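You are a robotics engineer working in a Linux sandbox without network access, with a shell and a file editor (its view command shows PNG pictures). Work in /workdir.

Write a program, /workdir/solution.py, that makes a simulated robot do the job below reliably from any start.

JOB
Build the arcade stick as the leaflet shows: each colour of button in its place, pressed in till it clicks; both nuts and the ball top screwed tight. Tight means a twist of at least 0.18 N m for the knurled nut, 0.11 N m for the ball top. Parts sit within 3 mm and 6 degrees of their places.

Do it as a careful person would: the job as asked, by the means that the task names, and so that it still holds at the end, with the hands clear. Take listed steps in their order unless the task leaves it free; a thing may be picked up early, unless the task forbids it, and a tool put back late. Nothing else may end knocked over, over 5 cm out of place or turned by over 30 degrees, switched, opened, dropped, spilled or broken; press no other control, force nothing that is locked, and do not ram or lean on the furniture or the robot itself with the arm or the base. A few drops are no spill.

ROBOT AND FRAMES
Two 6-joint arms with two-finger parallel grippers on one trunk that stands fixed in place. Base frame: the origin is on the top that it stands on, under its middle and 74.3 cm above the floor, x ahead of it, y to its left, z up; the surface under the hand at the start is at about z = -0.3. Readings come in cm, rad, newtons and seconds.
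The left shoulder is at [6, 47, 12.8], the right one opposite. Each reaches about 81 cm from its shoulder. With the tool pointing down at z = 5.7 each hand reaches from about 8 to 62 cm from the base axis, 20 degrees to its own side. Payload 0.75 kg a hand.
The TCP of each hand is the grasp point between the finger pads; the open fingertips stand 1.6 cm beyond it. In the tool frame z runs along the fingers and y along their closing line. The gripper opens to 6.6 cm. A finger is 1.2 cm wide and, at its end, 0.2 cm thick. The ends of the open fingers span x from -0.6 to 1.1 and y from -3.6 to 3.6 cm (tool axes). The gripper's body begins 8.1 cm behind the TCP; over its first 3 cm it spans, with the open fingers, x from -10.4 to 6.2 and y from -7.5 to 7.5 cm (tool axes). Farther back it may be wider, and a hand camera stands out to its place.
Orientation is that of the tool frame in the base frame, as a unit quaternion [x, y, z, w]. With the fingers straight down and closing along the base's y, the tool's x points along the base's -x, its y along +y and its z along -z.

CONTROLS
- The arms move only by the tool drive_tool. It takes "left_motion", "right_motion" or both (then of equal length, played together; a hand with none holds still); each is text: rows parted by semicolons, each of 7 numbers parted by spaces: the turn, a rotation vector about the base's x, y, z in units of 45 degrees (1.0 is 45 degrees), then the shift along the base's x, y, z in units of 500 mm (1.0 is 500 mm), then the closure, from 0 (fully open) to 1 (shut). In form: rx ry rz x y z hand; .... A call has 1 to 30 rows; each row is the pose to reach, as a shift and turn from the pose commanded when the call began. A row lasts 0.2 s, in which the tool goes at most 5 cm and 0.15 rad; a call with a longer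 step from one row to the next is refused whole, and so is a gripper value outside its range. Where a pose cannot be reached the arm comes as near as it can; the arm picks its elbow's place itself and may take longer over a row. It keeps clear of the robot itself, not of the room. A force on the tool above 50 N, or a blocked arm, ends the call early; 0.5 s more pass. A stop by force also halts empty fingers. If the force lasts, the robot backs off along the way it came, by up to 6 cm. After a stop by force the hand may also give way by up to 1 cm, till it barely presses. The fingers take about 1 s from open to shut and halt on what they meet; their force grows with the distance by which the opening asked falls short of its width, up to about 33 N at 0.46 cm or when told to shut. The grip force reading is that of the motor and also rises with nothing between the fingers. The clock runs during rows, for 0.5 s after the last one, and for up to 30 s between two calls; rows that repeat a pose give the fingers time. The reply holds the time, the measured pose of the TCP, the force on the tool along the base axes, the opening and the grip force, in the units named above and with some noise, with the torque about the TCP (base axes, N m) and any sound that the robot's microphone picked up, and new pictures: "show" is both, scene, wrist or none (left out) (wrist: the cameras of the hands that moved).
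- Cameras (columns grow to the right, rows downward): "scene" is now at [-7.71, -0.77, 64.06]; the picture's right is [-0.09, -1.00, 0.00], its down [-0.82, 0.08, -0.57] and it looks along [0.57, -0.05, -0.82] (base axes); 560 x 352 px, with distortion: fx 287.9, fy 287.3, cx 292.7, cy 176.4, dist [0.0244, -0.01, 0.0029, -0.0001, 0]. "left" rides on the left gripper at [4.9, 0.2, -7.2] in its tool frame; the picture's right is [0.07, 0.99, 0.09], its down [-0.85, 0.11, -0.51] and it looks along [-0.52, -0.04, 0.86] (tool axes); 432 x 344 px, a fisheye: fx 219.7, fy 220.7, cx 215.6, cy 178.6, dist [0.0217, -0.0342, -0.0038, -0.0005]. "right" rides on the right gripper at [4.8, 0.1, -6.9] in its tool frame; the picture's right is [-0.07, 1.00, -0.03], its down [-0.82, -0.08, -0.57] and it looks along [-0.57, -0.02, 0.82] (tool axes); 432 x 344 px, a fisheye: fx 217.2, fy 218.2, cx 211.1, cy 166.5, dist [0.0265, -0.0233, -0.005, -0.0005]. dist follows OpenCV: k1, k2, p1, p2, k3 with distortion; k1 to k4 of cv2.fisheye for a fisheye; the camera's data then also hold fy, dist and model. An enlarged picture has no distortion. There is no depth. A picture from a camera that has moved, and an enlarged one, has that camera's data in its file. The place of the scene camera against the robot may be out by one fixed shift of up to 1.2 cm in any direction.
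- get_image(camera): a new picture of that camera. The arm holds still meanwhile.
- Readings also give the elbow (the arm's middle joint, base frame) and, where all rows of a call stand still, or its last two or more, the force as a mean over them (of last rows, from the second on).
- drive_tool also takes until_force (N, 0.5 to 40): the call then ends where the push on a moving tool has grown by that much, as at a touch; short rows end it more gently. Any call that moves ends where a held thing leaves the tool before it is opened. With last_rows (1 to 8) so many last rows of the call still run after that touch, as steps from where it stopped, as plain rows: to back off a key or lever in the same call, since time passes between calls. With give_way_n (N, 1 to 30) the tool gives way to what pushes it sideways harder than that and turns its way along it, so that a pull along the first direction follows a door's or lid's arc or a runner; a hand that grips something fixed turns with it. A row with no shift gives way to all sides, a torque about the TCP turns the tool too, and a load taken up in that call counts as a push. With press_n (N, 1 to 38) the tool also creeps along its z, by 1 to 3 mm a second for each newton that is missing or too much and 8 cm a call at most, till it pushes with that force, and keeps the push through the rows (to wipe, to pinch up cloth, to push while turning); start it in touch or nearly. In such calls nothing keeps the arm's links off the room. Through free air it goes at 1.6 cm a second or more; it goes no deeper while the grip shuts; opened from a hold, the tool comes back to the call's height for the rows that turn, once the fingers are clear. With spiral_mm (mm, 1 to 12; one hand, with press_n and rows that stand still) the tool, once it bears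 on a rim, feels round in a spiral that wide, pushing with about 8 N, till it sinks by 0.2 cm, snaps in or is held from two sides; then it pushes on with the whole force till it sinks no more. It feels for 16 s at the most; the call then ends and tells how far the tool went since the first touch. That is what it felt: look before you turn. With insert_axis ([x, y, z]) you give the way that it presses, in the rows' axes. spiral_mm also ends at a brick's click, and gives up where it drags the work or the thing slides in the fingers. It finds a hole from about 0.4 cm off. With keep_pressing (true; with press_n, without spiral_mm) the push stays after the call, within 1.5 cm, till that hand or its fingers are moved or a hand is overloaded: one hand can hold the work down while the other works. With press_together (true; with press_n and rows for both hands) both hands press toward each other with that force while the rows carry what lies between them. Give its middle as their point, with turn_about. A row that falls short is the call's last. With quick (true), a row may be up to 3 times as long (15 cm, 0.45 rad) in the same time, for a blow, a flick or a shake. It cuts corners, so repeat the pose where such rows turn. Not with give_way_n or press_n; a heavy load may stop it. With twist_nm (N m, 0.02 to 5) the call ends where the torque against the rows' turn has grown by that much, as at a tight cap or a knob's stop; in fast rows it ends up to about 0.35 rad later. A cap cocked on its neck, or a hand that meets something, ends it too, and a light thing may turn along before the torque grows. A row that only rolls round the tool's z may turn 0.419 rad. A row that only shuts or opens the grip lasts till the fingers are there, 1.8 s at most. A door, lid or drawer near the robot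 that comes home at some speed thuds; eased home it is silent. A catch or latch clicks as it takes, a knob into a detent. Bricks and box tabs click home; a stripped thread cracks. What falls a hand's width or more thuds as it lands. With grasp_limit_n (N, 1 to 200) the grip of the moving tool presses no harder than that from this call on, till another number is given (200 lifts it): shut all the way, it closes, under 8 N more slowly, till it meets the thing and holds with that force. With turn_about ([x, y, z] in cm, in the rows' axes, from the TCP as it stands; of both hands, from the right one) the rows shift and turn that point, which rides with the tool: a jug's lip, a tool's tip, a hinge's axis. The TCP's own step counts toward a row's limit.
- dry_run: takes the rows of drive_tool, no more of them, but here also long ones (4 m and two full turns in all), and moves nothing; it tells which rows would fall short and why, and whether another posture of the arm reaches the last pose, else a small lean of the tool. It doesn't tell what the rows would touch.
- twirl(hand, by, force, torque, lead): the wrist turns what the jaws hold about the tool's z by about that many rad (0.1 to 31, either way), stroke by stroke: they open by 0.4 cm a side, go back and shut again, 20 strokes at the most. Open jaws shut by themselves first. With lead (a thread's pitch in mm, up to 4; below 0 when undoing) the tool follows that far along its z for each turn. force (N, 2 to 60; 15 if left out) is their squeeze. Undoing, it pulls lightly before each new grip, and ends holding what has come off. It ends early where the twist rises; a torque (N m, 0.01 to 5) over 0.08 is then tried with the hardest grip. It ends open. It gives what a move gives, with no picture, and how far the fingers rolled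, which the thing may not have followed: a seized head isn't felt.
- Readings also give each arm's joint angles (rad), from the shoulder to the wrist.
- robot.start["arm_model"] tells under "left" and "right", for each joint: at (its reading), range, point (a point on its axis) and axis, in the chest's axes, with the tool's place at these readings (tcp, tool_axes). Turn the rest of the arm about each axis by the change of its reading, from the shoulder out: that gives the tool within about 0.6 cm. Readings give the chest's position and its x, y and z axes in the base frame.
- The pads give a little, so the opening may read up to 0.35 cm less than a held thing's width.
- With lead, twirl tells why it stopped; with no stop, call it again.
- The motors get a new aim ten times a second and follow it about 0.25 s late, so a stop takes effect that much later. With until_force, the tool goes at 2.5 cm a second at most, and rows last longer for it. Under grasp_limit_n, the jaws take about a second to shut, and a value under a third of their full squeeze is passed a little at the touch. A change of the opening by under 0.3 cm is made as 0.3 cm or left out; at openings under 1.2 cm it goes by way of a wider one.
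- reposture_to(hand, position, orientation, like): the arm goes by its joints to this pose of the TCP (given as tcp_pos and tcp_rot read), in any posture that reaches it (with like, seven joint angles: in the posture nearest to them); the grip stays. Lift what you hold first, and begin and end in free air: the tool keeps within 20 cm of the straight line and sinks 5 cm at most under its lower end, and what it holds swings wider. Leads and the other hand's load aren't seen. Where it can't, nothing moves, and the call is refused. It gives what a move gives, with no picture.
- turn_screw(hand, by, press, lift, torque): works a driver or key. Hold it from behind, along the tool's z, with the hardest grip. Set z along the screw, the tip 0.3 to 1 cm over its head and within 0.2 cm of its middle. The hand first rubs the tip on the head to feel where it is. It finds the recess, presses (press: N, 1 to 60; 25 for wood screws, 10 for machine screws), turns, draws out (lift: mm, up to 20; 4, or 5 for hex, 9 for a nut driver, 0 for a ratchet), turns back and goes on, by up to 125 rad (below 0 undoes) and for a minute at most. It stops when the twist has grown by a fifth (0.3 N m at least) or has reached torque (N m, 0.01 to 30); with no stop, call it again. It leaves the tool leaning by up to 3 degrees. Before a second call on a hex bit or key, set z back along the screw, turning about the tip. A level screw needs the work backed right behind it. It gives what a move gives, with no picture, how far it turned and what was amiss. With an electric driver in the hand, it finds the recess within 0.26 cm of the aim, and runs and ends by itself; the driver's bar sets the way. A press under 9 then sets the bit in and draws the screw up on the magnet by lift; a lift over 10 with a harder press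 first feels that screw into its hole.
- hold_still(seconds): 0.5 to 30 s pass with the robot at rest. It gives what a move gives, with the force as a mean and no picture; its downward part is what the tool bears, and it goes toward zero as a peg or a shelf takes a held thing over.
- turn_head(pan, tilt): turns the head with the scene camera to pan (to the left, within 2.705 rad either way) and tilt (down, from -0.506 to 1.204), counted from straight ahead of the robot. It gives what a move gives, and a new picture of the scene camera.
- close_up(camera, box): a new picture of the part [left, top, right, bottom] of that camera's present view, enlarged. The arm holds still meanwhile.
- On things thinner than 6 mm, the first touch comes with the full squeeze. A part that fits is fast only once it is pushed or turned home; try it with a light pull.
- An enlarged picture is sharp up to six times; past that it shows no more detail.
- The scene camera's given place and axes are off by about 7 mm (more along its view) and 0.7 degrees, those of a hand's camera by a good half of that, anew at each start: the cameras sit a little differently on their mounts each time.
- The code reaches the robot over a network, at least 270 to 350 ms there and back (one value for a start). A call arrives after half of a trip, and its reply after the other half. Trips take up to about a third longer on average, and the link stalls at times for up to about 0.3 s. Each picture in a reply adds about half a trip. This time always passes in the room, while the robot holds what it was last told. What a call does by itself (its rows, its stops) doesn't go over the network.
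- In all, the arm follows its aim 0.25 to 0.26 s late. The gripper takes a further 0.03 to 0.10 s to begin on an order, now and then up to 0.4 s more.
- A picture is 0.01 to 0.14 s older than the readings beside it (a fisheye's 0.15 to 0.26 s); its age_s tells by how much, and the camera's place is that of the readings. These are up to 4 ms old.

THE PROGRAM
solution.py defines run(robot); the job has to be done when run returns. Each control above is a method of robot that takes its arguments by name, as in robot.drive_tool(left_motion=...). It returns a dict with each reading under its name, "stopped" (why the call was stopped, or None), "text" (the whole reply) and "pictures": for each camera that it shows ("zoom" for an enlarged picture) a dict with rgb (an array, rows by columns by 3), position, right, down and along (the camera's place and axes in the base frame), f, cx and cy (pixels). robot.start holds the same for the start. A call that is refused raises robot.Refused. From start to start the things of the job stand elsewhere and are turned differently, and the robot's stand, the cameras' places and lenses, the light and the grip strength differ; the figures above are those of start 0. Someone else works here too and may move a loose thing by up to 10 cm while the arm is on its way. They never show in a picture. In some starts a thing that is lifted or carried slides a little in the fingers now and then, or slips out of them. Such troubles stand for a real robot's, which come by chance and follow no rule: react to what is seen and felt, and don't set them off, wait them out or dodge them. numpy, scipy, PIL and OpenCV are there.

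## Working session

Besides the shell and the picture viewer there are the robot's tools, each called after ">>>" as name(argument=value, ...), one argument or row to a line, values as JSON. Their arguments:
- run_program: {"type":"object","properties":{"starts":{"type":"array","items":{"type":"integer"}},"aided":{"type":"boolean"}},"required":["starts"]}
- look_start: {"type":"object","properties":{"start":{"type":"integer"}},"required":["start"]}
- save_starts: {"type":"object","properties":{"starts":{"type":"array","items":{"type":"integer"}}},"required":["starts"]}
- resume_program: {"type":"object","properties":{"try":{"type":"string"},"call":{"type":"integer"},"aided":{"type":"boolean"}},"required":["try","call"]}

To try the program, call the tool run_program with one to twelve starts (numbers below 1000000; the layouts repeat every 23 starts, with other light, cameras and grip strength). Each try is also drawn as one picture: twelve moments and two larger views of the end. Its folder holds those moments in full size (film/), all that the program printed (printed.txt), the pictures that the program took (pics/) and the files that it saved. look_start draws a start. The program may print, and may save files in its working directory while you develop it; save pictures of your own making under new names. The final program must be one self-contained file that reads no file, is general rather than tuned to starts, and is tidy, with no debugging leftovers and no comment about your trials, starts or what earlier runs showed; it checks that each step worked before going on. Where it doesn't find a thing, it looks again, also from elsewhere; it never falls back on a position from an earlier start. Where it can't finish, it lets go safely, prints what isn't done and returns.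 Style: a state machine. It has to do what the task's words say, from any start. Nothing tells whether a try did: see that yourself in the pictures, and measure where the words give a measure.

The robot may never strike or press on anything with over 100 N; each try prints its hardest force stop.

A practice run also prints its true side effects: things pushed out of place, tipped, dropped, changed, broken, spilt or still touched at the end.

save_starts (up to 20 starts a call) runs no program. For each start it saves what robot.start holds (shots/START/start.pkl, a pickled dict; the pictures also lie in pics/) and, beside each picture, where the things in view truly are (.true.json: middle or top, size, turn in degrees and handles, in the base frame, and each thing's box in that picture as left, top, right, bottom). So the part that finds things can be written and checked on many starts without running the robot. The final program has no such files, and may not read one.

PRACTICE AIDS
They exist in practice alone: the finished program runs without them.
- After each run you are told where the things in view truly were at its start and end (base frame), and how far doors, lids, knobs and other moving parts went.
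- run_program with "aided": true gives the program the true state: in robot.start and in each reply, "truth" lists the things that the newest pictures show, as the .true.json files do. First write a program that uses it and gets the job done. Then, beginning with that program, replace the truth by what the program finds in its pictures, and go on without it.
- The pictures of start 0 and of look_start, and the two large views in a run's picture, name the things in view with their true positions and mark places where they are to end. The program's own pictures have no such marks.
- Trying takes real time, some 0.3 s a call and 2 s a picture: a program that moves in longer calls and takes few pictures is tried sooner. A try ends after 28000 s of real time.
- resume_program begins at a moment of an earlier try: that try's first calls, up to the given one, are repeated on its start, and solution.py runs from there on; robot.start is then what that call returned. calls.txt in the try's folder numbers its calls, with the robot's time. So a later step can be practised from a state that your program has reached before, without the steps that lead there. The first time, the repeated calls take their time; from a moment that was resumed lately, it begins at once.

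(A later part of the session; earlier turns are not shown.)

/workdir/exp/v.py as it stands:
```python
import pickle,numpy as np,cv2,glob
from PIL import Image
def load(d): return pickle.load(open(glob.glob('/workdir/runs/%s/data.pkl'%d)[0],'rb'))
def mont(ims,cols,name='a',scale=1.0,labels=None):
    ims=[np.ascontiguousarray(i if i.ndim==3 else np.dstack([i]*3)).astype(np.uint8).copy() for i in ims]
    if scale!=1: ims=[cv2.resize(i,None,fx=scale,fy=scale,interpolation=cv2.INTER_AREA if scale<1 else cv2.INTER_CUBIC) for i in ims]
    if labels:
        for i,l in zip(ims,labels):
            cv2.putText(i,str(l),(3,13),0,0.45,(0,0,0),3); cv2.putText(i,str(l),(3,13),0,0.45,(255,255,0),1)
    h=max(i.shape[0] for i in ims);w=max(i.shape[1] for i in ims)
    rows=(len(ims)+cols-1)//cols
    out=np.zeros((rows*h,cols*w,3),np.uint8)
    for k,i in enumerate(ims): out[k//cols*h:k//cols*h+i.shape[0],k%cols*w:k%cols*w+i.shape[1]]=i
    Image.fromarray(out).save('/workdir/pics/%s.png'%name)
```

View /workdir/pics/a.png

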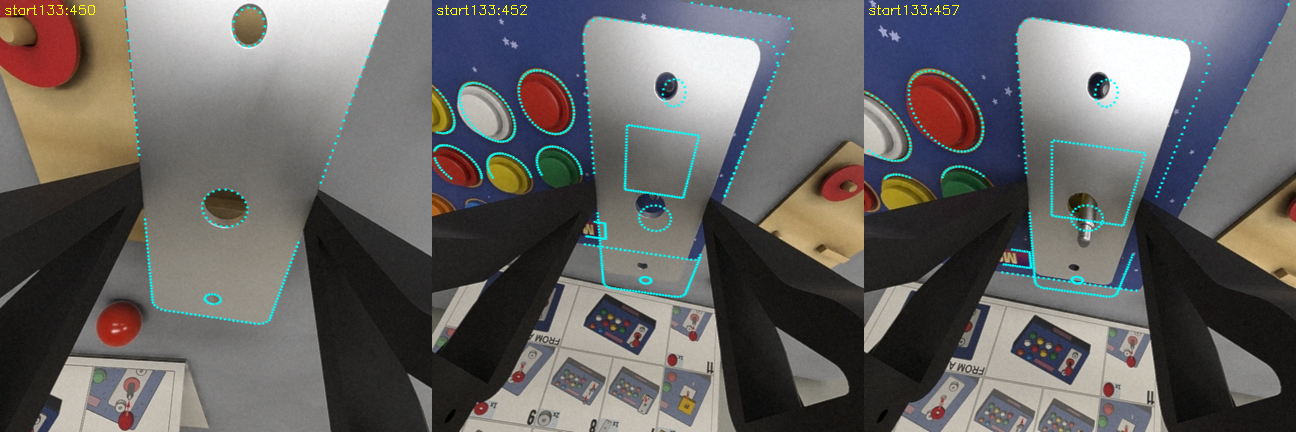

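```bash
cd /workdir; wc -l src/*; cat src/62_handling.py
```

```text
    13 src/00_head.py
    80 src/10_geometry.py
   120 src/20_view.py
   163 src/22_shapes.py
   110 src/24_fitting.py
   108 src/26_kit.py
    72 src/30_kinematics.py
   271 src/32_arm.py
    35 src/33_head.py
    59 src/34_room.py
    98 src/40_calibration.py
    50 src/42_case.py
    67 src/43_leaflet.py
   113 src/44_parts.py
   122 src/50_bench.py
   245 src/52_planning.py
    67 src/60_moves.py
   307 src/62_handling.py
    80 src/64_screwing.py
   374 src/70_job.py
  2554 total
# --------------------------------------------------------------------------
# Handling one part, from the table to its seat
# --------------------------------------------------------------------------

# How far from its seat a part is tried with one grip, and how the direction turns from try to try.
PROBES, PROBE_TURN = (0.0, 0.0, 0.12, 0.17, 0.22), 2.4
# How far under a ledge a part must seem to be, to be surely past it; a thread stops it sooner.
SURE_DEPTH, DEPTH_TO_THREAD = 0.75, {NUT: 0.35, BALL: 0.17}
SIGHT_SHARE = 0.5  # so much of an error in height is put down to an error along the camera's line of sight
PRESS_FORCES = (12.0, 22.0, 29.0, 35.0)


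class Handling:
    """Carries out a plan. While the part is held, grip is its pose in the tool's frame."""

    def __init__(self, bench, plan):
        self.bench, self.plan = bench, plan
        self.arm, self.part, self.step, self.kind = plan.arm, plan.part, plan.step, plan.part.kind
        self.width, self.grip = plan.width, None
        self.amends, self.probe = np.zeros((2, 3))
        self.tries, self.touched = 0, False

    @property
    def holding(self):
        return self.grip is not None and self.arm.closure == 1 and self.arm.opening > 0.4 * self.width

    @property
    def held(self):
        return self.arm.tool @ self.grip

    @property
    def over_seat(self):
        return self.step is not None and length((self.held - self.seat(0))[:2, 3]) < 2.0

    def at_height(self, frame, height):
        """A pose of the part slid along the camera's line of sight, on which a picture tells least."""
        sight = carry(frame, Z * self.part.shape.height / 2) - carry(self.arm.tool, self.arm.mount[:3, 3])
        return shifted(frame, sight / sight[2] * (height - frame[2, 3]))

    def hover(self):
        plan = self.plan
        self.arm.open_to(FULL_OPENING)
        travel(self.arm, shifted(plan.source @ plan.hold, Z * plan.lift), self.bench.obstacles())

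    def approach(self):
        """Hovers over the part and looks at it. Tells whether it still lies as planned."""
        arm, part, plan = self.arm, self.part, self.plan
        self.hover()
        seen = self.bench.sight_part(arm.look(part.middle, 0.65), part, plan.source)
        if seen is None:
            self.bench.forget(part)
            return False
        frame = self.kind.facing_like(seen.frame, plan.source)
        if frame[2, 3] < self.bench.table + 0.9:
            frame = self.at_height(frame, self.bench.table)
        moved = step_between(plan.source, frame)
        part.frame = plan.source = frame
        return length(moved[:2]) < 1.2 and abs(moved[5]) < 0.25

    def take(self, floor):
        """Grips and lifts the part; the fingertips go no lower than the floor."""
        arm, part, plan = self.arm, self.part, self.plan
        goal = plan.source @ plan.hold
        on_floor = lowest_tip(goal) < floor
        goal = shifted(goal, Z * max(floor + 0.1 - lowest_tip(goal), 0))
        clear = carry(plan.source, Z * part.shape.height)[2] + 0.4 - lowest_tip(goal)
        opening = min(self.width + 1.4, FULL_OPENING)
        arm.open_to(opening)
        settle(arm, shifted(goal, Z * clear), min(0.25, (opening - self.width) / 4), 0.3)
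        settle(arm, goal, 0.15, 0.1 if part.shape.height < 1.6 and not on_floor else 0.2, tries=4)
        if on_floor:
            touch_down(arm)
        grip = inverse(arm.tool) @ plan.source
        arm.grip(0)
        if not -0.55 < arm.opening - self.width < 0.4:
            raise Setback(f"the fingers did not close on the {self.kind.name}")
        self.grip = shifted(grip, -Y * grip[1, 3])
        self.bench.loose.remove(part)
        rise(arm, goal[2, 3] + plan.lift)
        self.sight_held(arm.look(carry(self.held, Z), 0.6), trust=0)

    def drag(self):
        """Draws the plate over the table by its middle hole."""
        arm, plan = self.arm, self.plan
        start, shift = plan.source @ plan.hold, (plan.target - plan.source)[:3, 3] * [1, 1, 0]
        arm.grip(0)
        settle(arm, shifted(start, 0.9 * Z), 0.15, 0.2)
        touch_down(arm, firmness=3)
        pressing, play = shifted(arm.tool, -0.4 * Z), 0.8 * unit(shift)
        down = arm.line(arm.posture, pressing)
        arm.follow(down + arm.line(down[-1], shifted(pressing, shift + play), 0.6), touching=True)
        self.part.frame = shifted(plan.source, shift)
        rise(arm, start[2, 3] + plan.lift)

    def sight_held(self, view, trust=0.15):
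        """Finds how the part sits in the fingers; trust is the start that the known grip has over a new one."""
        if not self.holding:
            raise Setback(f"the {self.kind.name} has left the fingers")
        shape, twist = self.part.shape, 0.01 if self.kind.period else 1e-4
        kept = refine(view, shape, self.held, (0.01, 0.01, 0.01, 0.002, 0.002, twist / 5), reaches=(2, 2))
        fit = track(view, shape, self.held, (0.2, 0.1, 0.15, 0.015, 0.02, twist), 0.6)
        if fit.support < kept.support + trust * (1 - kept.support) / 0.4:
            fit = kept
        if fit.support < 0.46:
            fit = self.search_held(view, fit, twist)
        self.grip = inverse(self.arm.tool) @ fit.frame
        if tilt_of(self.plan.hold @ self.grip) > 0.25:
            raise Unhandy(f"the {self.kind.name} has tipped in the fingers")
        return fit

    def search_held(self, view, fit, twist):
        """A fit where the part may have slid or tipped to, if that is much better than the one given."""
        shape, paints = self.part.shape, paint_map(view)

        def merit(other):
            return other.support * paint_shares(view, paints, shape, other.frame)[self.part.paint]

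        fits = [track(view, shape, self.held, (0.8, 0.15, 0.4, 0.015, 0.02, twist), 1.6)]
        if self.kind in BUTTONS and self.touched:
            pivot = pose(Z * 0.7 * shape.height)
            for way in np.arange(8) * math.pi / 4:
                tipped = self.held @ pivot @ pose(rotation=turn(0.5 * turn(Z * way) @ X)) @ inverse(pivot)
                fits.append(track(view, shape, tipped, (0.8, 0.15, 0.4, 0.1, 0.1, twist), 1.6))
        best = max(fits, key=merit)
        return best if merit(best) > merit(fit) + 0.15 else fit

    def sight(self):
        """Finds the part and the case in one picture, so that the camera's errors cancel out."""
        view = self.arm.look(carry(self.arm.tool, [-0.5, 0, 2.5]), 0.72)
        self.sight_held(view)
        cover_all(view, [(self.part.shape, self.held)])
        self.bench.sight_case(view)
        if self.kind is BALL:
            self.bench.sight_shaft(view)

    def carry_to(self, goal):
        hull = carry(self.grip, np.vstack([piece.hull()[::4] for piece in self.part.shape.solids]))
        travel(self.arm, goal, self.bench.obstacles(), np.c_[hull, np.zeros(len(hull))])

    def seat(self, height):
        """The pose that the part is to have when its foot is at a height over the panel."""
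        seat = shifted(self.bench.seat(self.step, height), self.amends + self.probe)
        return self.kind.facing_like(seat, self.plan.target)

    def tool_at(self, height):
        return self.seat(height) @ inverse(self.grip)

    def offset(self):
        """What the part lacks to stand over its seat (x, y, yaw), and the height of its foot."""
        held = self.held
        height = (inverse(self.seat(0)) @ held)[2, 3] / self.bench.scale
        seat = self.seat(height)
        yaw = yaw_of(inverse(held) @ seat) if self.kind.period else 0.0
        return np.r_[(seat - held)[:2, 3], yaw], height

    def insert(self):
        """Brings the part down into its seat as far as the fingers allow."""
        arm, step = self.arm, self.step
        self.probe = PROBES[self.tries] * turn(Z * PROBE_TURN * step.tries) @ X
        self.tries += 1
        step.tries += 1
        self.carry_to(self.tool_at(step.entry + HOVER))
        self.sight()
        if step.entry not in step.ledges:
            settle(arm, self.tool_at(step.entry + 0.4), 0.15, 0.3)
        if not all(self.pass_ledge(ledge) for ledge in step.ledges):
            raise Setback(f"the {self.kind.name} catches on its way in")
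        if self.kind in TWISTS:
            self.catch_thread()
        elif self.kind is not GATE:
            arm.move(self.tool_at(lowest_held(step)), 0.6, touching=True)

    def pass_ledge(self, ledge):
        """Takes the part past a height at which it can catch, and tells whether that worked."""
        if self.offset()[1] > ledge + 0.7:
            settle(self.arm, self.tool_at(ledge + 0.4), 0.2, 0.2, tries=3)
            self.sight()
        self.touched = True
        if self.kind in TWISTS:
            self.sound(ledge)
        if self.kind is GATE:
            # The fingers do not fit into the well beside the gate, so it is let go right over it.
            self.centre_over(ledge, tries=20)
            return True
        self.centre_over(ledge, tries=4)
        return self.feel_past(ledge)

    def centre_over(self, ledge, tries):
        """Brings the part to rest right over its seat, with its foot all but down at a ledge."""
        for attempt in range(tries):
            miss, height = self.offset()
            centred = length(miss * [1, 1, self.part.shape.core]) < 0.04 + 0.002 * attempt
            if height < ledge + (0.12 if centred else -0.12):
                return
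            self.arm.sink(self.held[:3, 3], miss, DIP * np.clip((height - ledge - 0.08) / 0.3, 0, 1), touching=False)

    def sound(self, ledge):
        """Touches a ledge with the part's foot, beside its bore, and amends the seat's place by that height."""
        aside = 0.42 * self.arm.tool[:3, 1] - self.probe
        settle(self.arm, shifted(self.tool_at(ledge + 0.4), aside), 0.1, 0.15)
        touch_down(self.arm, firmness=3)
        error = (self.held - self.at_height(self.held, self.bench.seat(self.step, ledge)[2, 3]))[:3, 3]
        if abs(error[2]) > 0.55:
            raise Setback(f"the {self.kind.name} does not meet its thread")
        self.amends = error * [SIGHT_SHARE, SIGHT_SHARE, 1.0]
        self.arm.move(shifted(self.arm.tool, 0.4 * Z), 0.4)
        settle(self.arm, self.tool_at(ledge + 0.4), 0.2, 0.2, tries=3)

    def feel_past(self, ledge):
        """Lets the part sink past a ledge, and sways it while it rests there. Tells whether it got past."""
        stalls = 0
        for _ in range(30):
            miss, height = self.offset()
            if height < ledge - DEPTH_TO_THREAD.get(self.kind, SURE_DEPTH):
                return True
            if stalls == 6:
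                break
            sway = 0.05 * min(stalls, 4) if stalls > 1 else 0.0
            self.arm.sink(self.held[:3, 3], miss, DIP * min(1 + 0.3 * stalls, 2), sway)
            stalls = stalls + 1 if self.offset()[1] > height - 0.08 else 0
        return False

    def catch_thread(self):
        """Lets the part sink onto its thread, and turns it so that the thread takes it."""
        touch_down(self.arm)
        lean = max(math.pi - tilt_of(self.arm.tool), 0.06)
        angle = min(HARMLESS_LEAN / lean, 2.85 - self.arm.rolled)
        for _ in range(3):
            if abs(self.arm.twist) < 0.2:
                self.arm.roll(angle / 3, 0.2, keep_aim=True)

    def withdraw(self):
        """Lifts the part clear of its seat. If it does not come, the fingers open."""
        over_seat = self.tool_at(self.step.entry + HOVER)[2, 3] if self.step else 0.0
        try:
            rise(self.arm, max(self.arm.tool[2, 3] + 1.5, over_seat))
        except Setback:
            self.arm.grip(self.width + 0.8)
            raise

    def let_go(self, height):
        """Opens the fingers, and lifts the TCP to a height."""
        self.grip = None
        self.arm.grip(self.width + 0.8)
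        rise(self.arm, height)

    def leave_seat(self):
        self.let_go(self.tool_at(self.step.entry + HOVER)[2, 3])
        self.amends, self.probe = np.zeros((2, 3))

    def set_down(self):
        """Stands the part on the table."""
        self.tries += 1
        hold, planned = inverse(self.grip), self.step is None and self.tries == 1
        goal = (self.plan.target if planned else plan_setting_down(self.bench, self.arm, self.part, hold)) @ hold
        goal = shifted(goal, Z * max(self.bench.table - lowest_tip(goal), 0))
        self.carry_to(shifted(goal, 2 * Z))
        settle(self.arm, shifted(goal, 0.6 * Z), 0.4, 0.3, tries=2)
        touch_down(self.arm)
        held = self.held
        self.part.frame = upright([*held[:2, 3], self.bench.table], yaw_of(held))
        self.bench.loose.append(self.part)
        self.let_go(goal[2, 3] + self.plan.lift)

    def press(self):
        """Presses the button with the shut fingers, harder and harder, till it clicks."""
        arm, clicks = self.arm, self.arm.link.clicks
        tool = self.seat(self.step.home) @ self.plan.hold
        tip = lower_corner(tool)
        cap = carry(self.seat(self.step.home + 0.2), Z * self.part.shape.height)
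        touch = pose(cap - tool[:3, :3] @ tip, tool)
        arm.grip(0)
        if length(step_between(arm.tool, tool)[3:]) > 0.15:
            travel(arm, shifted(touch, 2.0 * Z), self.bench.obstacles())
        settle(arm, shifted(touch, 0.4 * Z), 0.2, 0.2)
        arm.move(shifted(touch, -0.2 * Z), 0.3, touching=True)
        for force in PRESS_FORCES:
            if arm.link.clicks == clicks:
                arm.push(carry(arm.tool, tip), force)
        rise(arm, touch[2, 3] + 2.0)
        arm.grip(FULL_OPENING)

    def look_from(self, roll):
        """Takes the empty hand over the seat, turned by an angle."""
        seat, obstacles = self.bench.seat(self.step, self.step.entry)[:3, 3], self.bench.obstacles()
        tool = viewpoint(self.arm, seat, 1.0, 0.0, seat[2] + 6.5, roll, obstacles)
        if tool is not None:
            self.arm.open_to(FULL_OPENING)
            travel(self.arm, tool, obstacles)

    def sight_seated(self):
        """The pose in which the part stands at its seat, or None if it is not there."""
        self.arm.grip(FULL_OPENING)
        view = self.arm.look(self.seat(self.step.home)[:3, 3], 0.72)
        self.bench.sight_case(view)
        seat = self.seat(self.step.home)
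        # The joystick unit's body looks too much like the rim of the well.
        shape = Shape(*self.part.shape.solids[1:]) if self.kind is STICK else self.part.shape
        spread = (0.08, 0.08, 0.3, 0.02, 0.02, 0.02 if self.kind.period else 1e-4)
        fit = max((refine(view, shape, shifted(seat, Z * height), spread)
                   for height in np.arange(-0.2, self.step.entry - self.step.home + 0.3, 0.2)),
                  key=lambda fit: fit.support)
        return fit.frame if fit.support > 0.45 else None


def lowest_tip(tool):
    return carry(tool, Fingers.BODY[:2])[:, 2].min()
```

```bash
cd /workdir; cat src/24_fitting.py; cat exp/lib.py
```

```text
# --------------------------------------------------------------------------
# Fitting a shape's edges to a picture
# --------------------------------------------------------------------------

WARMTH = np.array([0.6, 0.4, -0.7], np.float32)
PROFILE_STEP = 0.5


@dataclass
class Fit:
    """A fitted pose, and how well the picture bears it out."""

    frame: np.ndarray
    support: float = 0.0  # the share of its edge points that lie on edges of the picture
    least_support: float = 0.0  # the same among the edges of the slant that fares worst
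    count: int = 0
    information: np.ndarray = field(default_factory=lambda: np.zeros((6, 6)))


def outline_in(view, shape, frame):
    """The edge points that the picture shows: places, pixels, normals and stripe marks."""
    to_camera = inverse(view.pose) @ frame
    points, along, stripe = shape.edges(inverse(to_camera)[:3, 3])
    pixels = view.project_local(carry(to_camera, points))
    tangents = unit(view.project_local(carry(to_camera, points + 0.01 * along)) - pixels)
    return points, pixels, tangents[:, ::-1] * [1, -1], stripe


def edge_offsets(view, pixels, normals, stripe, reach, pixels_per_cm):
    """How far along each normal the picture's edge lies, and how clear it is (0 to 1)."""
    offsets = np.arange(-reach - 6, reach + 6.01, PROFILE_STEP)
    grid = pixels[:, None] + normals[:, None] * offsets[None, :, None]
    sideways = (normals[:, ::-1] * [1, -1])[:, None] * min(1.5, 0.07 * pixels_per_cm)
    profile = (view.sample(grid - sideways) + view.sample(grid) + view.sample(grid + sideways)) / 3
    slope = ndimage.gaussian_filter1d(profile, 0.8 / PROFILE_STEP, axis=1, order=1) / PROFILE_STEP
    strength = np.linalg.norm(slope, axis=2)
    if stripe.any():
        width = np.clip(0.08 * pixels_per_cm, 0.9, 3.0) / PROFILE_STEP
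        warm = profile[stripe] @ WARMTH
        strength[stripe] = (ndimage.gaussian_filter1d(warm, width, axis=1)
                            - ndimage.gaussian_filter1d(warm, 1.8 * width, axis=1))
    before, here, after = strength[:, :-2], strength[:, 1:-1], strength[:, 2:]
    offsets = offsets[1:-1]
    peak = (here > before) & (here >= after) & (here > view.grain) & (np.abs(offsets) <= reach)
    merit = np.where(peak, np.sqrt(np.abs(here)) * np.exp(-(offsets / reach) ** 2), 0.0)
    rows, best = np.arange(len(pixels)), merit.argmax(1)
    a, b, c = before[rows, best], here[rows, best], after[rows, best]
    fine = np.clip(0.5 * (a - c) / np.minimum(a - 2 * b + c, -1e-6), -1, 1)
    floor = ndimage.minimum_filter1d(here, int(8 / PROFILE_STEP) + 1, axis=1)[rows, best]
    clarity = np.clip((b - floor) / (1.2 * view.grain) - 0.5, 0, 1) * peak[rows, best]
    return offsets[best] + PROFILE_STEP * fine, clarity


def refine(view, shape, frame, spread, prior=None, reaches=(5, 4, 3, 2, 2)):
    """Draws the shape onto the picture's edges; spread is the doubt about the prior pose."""
    prior = frame if prior is None else prior
    stiffness = np.diag(1 / np.asarray(spread, float) ** 2)
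    for reach in reaches:
        points, pixels, normals, stripe = outline_in(view, shape, frame)
        shown = view.shows(pixels)
        if shown.sum() < 12:
            return Fit(frame)
        points, pixels, normals = points[shown], pixels[shown], normals[shown]
        scale = view.pixels_per_cm(carry(frame, points.mean(0)))
        miss, clarity = edge_offsets(view, pixels, normals, stripe[shown], reach, scale)
        moved = [view.project(carry(nudged(frame, step), points)) for step in 1e-4 * np.eye(6)]
        jacobian = ((np.array(moved) - pixels) * normals).sum(2).T / 1e-4
        away, step = step_between(prior, frame), np.zeros(6)
        for width in (0.6, 0.4, 0.3):
            weight = 2 * clarity / (1 + ((miss - jacobian @ step) / (width * reach)) ** 2) ** 2
            information = jacobian.T @ (jacobian * weight[:, None])
            step = np.linalg.solve(information + stiffness, jacobian.T @ (weight * miss) - stiffness @ away)
        frame = nudged(frame, step)
    tolerance = max(0.9, 0.035 * scale)
    borne = clarity * (np.abs(miss - jacobian @ step) < tolerance)
    slants = np.cos(np.arctan2(*normals.T) - np.arange(6)[:, None] * math.pi / 6) ** 4 + 1e-6
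    least = (slants @ borne / slants.sum(1)).min()
    return Fit(frame, float(borne.mean()), float(least), int(borne.sum()), information)


def likely_poses(view, shape, frame, reach, keep, anywhere=False):
    """Where, slid on its foot by up to a reach, the shape best fits an enlarged picture: merits and poses."""
    points, pixels, normals, stripe = outline_in(view, shape, frame)
    shown = np.flatnonzero(view.shows(pixels) | anywhere)
    if len(shown) < 12:
        return []
    shown = shown[::len(shown) // 160 + 1]
    scale = view.pixels_per_cm(carry(frame, points[shown].mean(0)))
    stride = 1 if reach * scale < 12 else 2 if reach * scale < 36 else 3
    count = int(reach * scale / stride) + 1
    steps = np.arange(-count, count + 1) * stride / scale
    shifts = np.stack(np.meshgrid(steps, steps, 0.0), -1).reshape(-1, 3)
    to_camera = inverse(view.pose) @ frame
    x, y, depth = (carry(to_camera, points[shown]).T[:, None].astype(np.float32, order="C")
                   + (to_camera[:3, :3] @ shifts.T)[..., None].astype(np.float32))
    gain = np.float32(view.focal[0]) / np.maximum(depth, 0.05)
    columns = np.clip(x * gain + float(view.centre[0] + 0.5), 0, view.width - 1).astype(int)
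    rows = np.clip(y * gain + float(view.centre[1] + 0.5), 0, view.height - 1).astype(int)
    slant = np.arctan2(normals[shown, 1], normals[shown, 0])
    layers = np.where(stripe[shown], EDGE_LAYERS, np.rint(slant / math.pi * EDGE_LAYERS) % EDGE_LAYERS)
    merit = view.edge_maps(stride)[layers.astype(int), rows, columns].mean(1).reshape(len(steps), -1)
    peaks = np.flatnonzero(merit == ndimage.maximum_filter(merit, 5))
    peaks = peaks[np.argsort(-merit.flat[peaks])[:keep]]
    return [(float(merit.flat[i]), frame @ pose(shifts[i])) for i in peaks]


def track(view, shape, frame, spread, reach):
    """Finds the shape near where it is expected."""
    starts = [frame] + [start for _, start in likely_poses(view, shape, frame, reach, 2)]
    return max((refine(view, shape, start, spread, frame) for start in starts), key=lambda fit: fit.support)
import glob,sys
PIXEL_ORIGIN=0.0
for f in sorted(glob.glob('/workdir/src/*.py')):
    exec(compile(open(f).read(),f,'exec'),globals())
from v import *
np.set_printoptions(precision=2, suppress=True, linewidth=170)
def tool_of(st,h): return pose(st[h+'_tcp_pos'],Rotation.from_quat(st[h+'_tcp_rot']).as_matrix())
def overlay(v,items,k=1,crop=None,dim=True):
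    im=np.clip(v.rgb,0,255).astype('u1').copy()
    if dim: im[v.clear==0]=im[v.clear==0]*0.7+np.array([0,40,0])
    im=cv2.resize(im,None,fx=k,fy=k,interpolation=cv2.INTER_CUBIC); A=[]
    for sh,fr in items:
        _,px,_,_=outline_in(v,sh,fr); px=px[v.shows(px)]; A.append(px)
        for p in px: cv2.circle(im,tuple(np.rint(((p+.5)*k-.5)*16).astype(int).tolist()),10,(0,255,255),-1,cv2.LINE_AA,4)
    if crop and len(A[0]):
        c=(A[0].min(0)+A[0].max(0))/2*k; r=int((A[0].max(0)-A[0].min(0)).max()*.62*k)
        im=cv2.resize(cv2.getRectSubPix(im,(2*r,2*r),tuple(map(float,c))),(crop,crop),interpolation=cv2.INTER_AREA)
    return im
def geofit(make,x0,obs,sig,reaches=(5,4,3,2,2)):
    """obs: list of [view, frame, scale, spread, prior]; fits the shape parameters over all views (Schur on the poses)"""
    x=np.array(x0,float); n=len(x)
    for reach in reaches:
        H=np.diag(1/np.broadcast_to(sig,n)**2.); g=-H@(x-x0); base=make(x); var=[make(x+1e-3*e) for e in np.eye(n)]
        for o in obs:
            v,fr,s,spread,prior=o[:5]; sh=base.scaled(s) if s else base
            o[1]=fr=refine(v,sh,fr,spread,prior,(reach,reach)).frame
            P,px,nm,stp=outline_in(v,sh,fr); ok=v.shows(px); P,px,nm,stp=P[ok],px[ok],nm[ok],stp[ok]
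            if len(P)<12: continue
            miss,cl=edge_offsets(v,px,nm,stp,reach,v.pixels_per_cm(carry(fr,P.mean(0))))
            Jp=((np.array([v.project(carry(nudged(fr,e),P)) for e in 1e-4*np.eye(6)])-px)*nm).sum(2).T/1e-4
            Jx=[]
            for b in var:
                _,q,_,_=outline_in(v,b.scaled(s) if s else b,fr); d=px[:,None]-q[None]; j=(d**2).sum(2).argmin(1); e=q[j]-px
                Jx.append(np.where(np.linalg.norm(e,axis=1)<.2,(e*nm).sum(1),0)/1e-3)
            Jx=np.array(Jx).T; w=cl/(1+(miss/(.5*reach))**2)**2; S=np.diag(1/np.array(spread,float)**2)
            A=Jp.T@(Jp*w[:,None])+S; B=Jx.T@(Jp*w[:,None]); Ai=np.linalg.inv(A)
            H=H+Jx.T@(Jx*w[:,None])-B@Ai@B.T; g=g+Jx.T@(w*miss)-B@Ai@(Jp.T@(w*miss)-S@step_between(prior,fr))
        x=x+np.linalg.solve(H,g)
    return x,np.sqrt(np.diag(np.linalg.inv(H)))
def recs(run):
    d=glob.glob('/workdir/runs/%s'%run)[0]; out=[]
    with open(d+'/rec.pkl','rb') as f:
        while True:
            try: out.append(pickle.load(f))
            except Exception: break
    files=sorted(glob.glob(d+'/pics/*_zoom.png'),key=lambda f:int(f.split('/')[-1].split('_')[0])); files=iter(files[-sum(r['kind']=='call' and 'zoom' in r['pics'] for r in out):])
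    for r in out:
        r['dir']=d
        if r['kind']=='call' and 'zoom' in r['pics']: r['file']=next(files,None)
    return out
def view_of(r,cam='zoom'):
    p=dict(r['pics'][cam]); p['rgb']=np.array(Image.open(r['file']).convert('RGB')); return View(p)
def views(R,tag=None):
    """all pictures of a run with the poses that the program gave them"""
    sp={r['n']:r['pose'] for r in R[::-1] if r['kind']=='sview'}
    placed={r['n']:r for r in R if r['kind']=='view'}; fix=[r['fix'] for r in R if r['kind']=='cal']; out=[]
    for r in R:
        if r['kind']=='call' and 'zoom' in r['pics'] and (tag is None or r['tag'].startswith(tag)):
            v=view_of(r); v.r=r; v.n=r['n']; v.tag=r['tag']
            if r['n'] in placed:
                p=placed[r['n']]; v.pose=p['pose']; v.tool=p['tool']; v.opening=p['opening']; v.side=p['side']
                for f in Fingers(p['opening']).both(Fingers.BODY): v.cover(carry(p['tool'],f))
            elif r['n'] in sp: v.pose=sp[r['n']]
            elif fix: v.pose=fix[0]@v.told
            out.append(v)
    return out
import os
if os.path.exists('/workdir/pics/a.png') and not os.environ.get('KEEP'): os.remove('/workdir/pics/a.png')
def scene_pics(d): return [np.array(Image.open(f).convert('RGB')) for f in sorted(glob.glob(d+'/pics/*_scene.png'))]
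```

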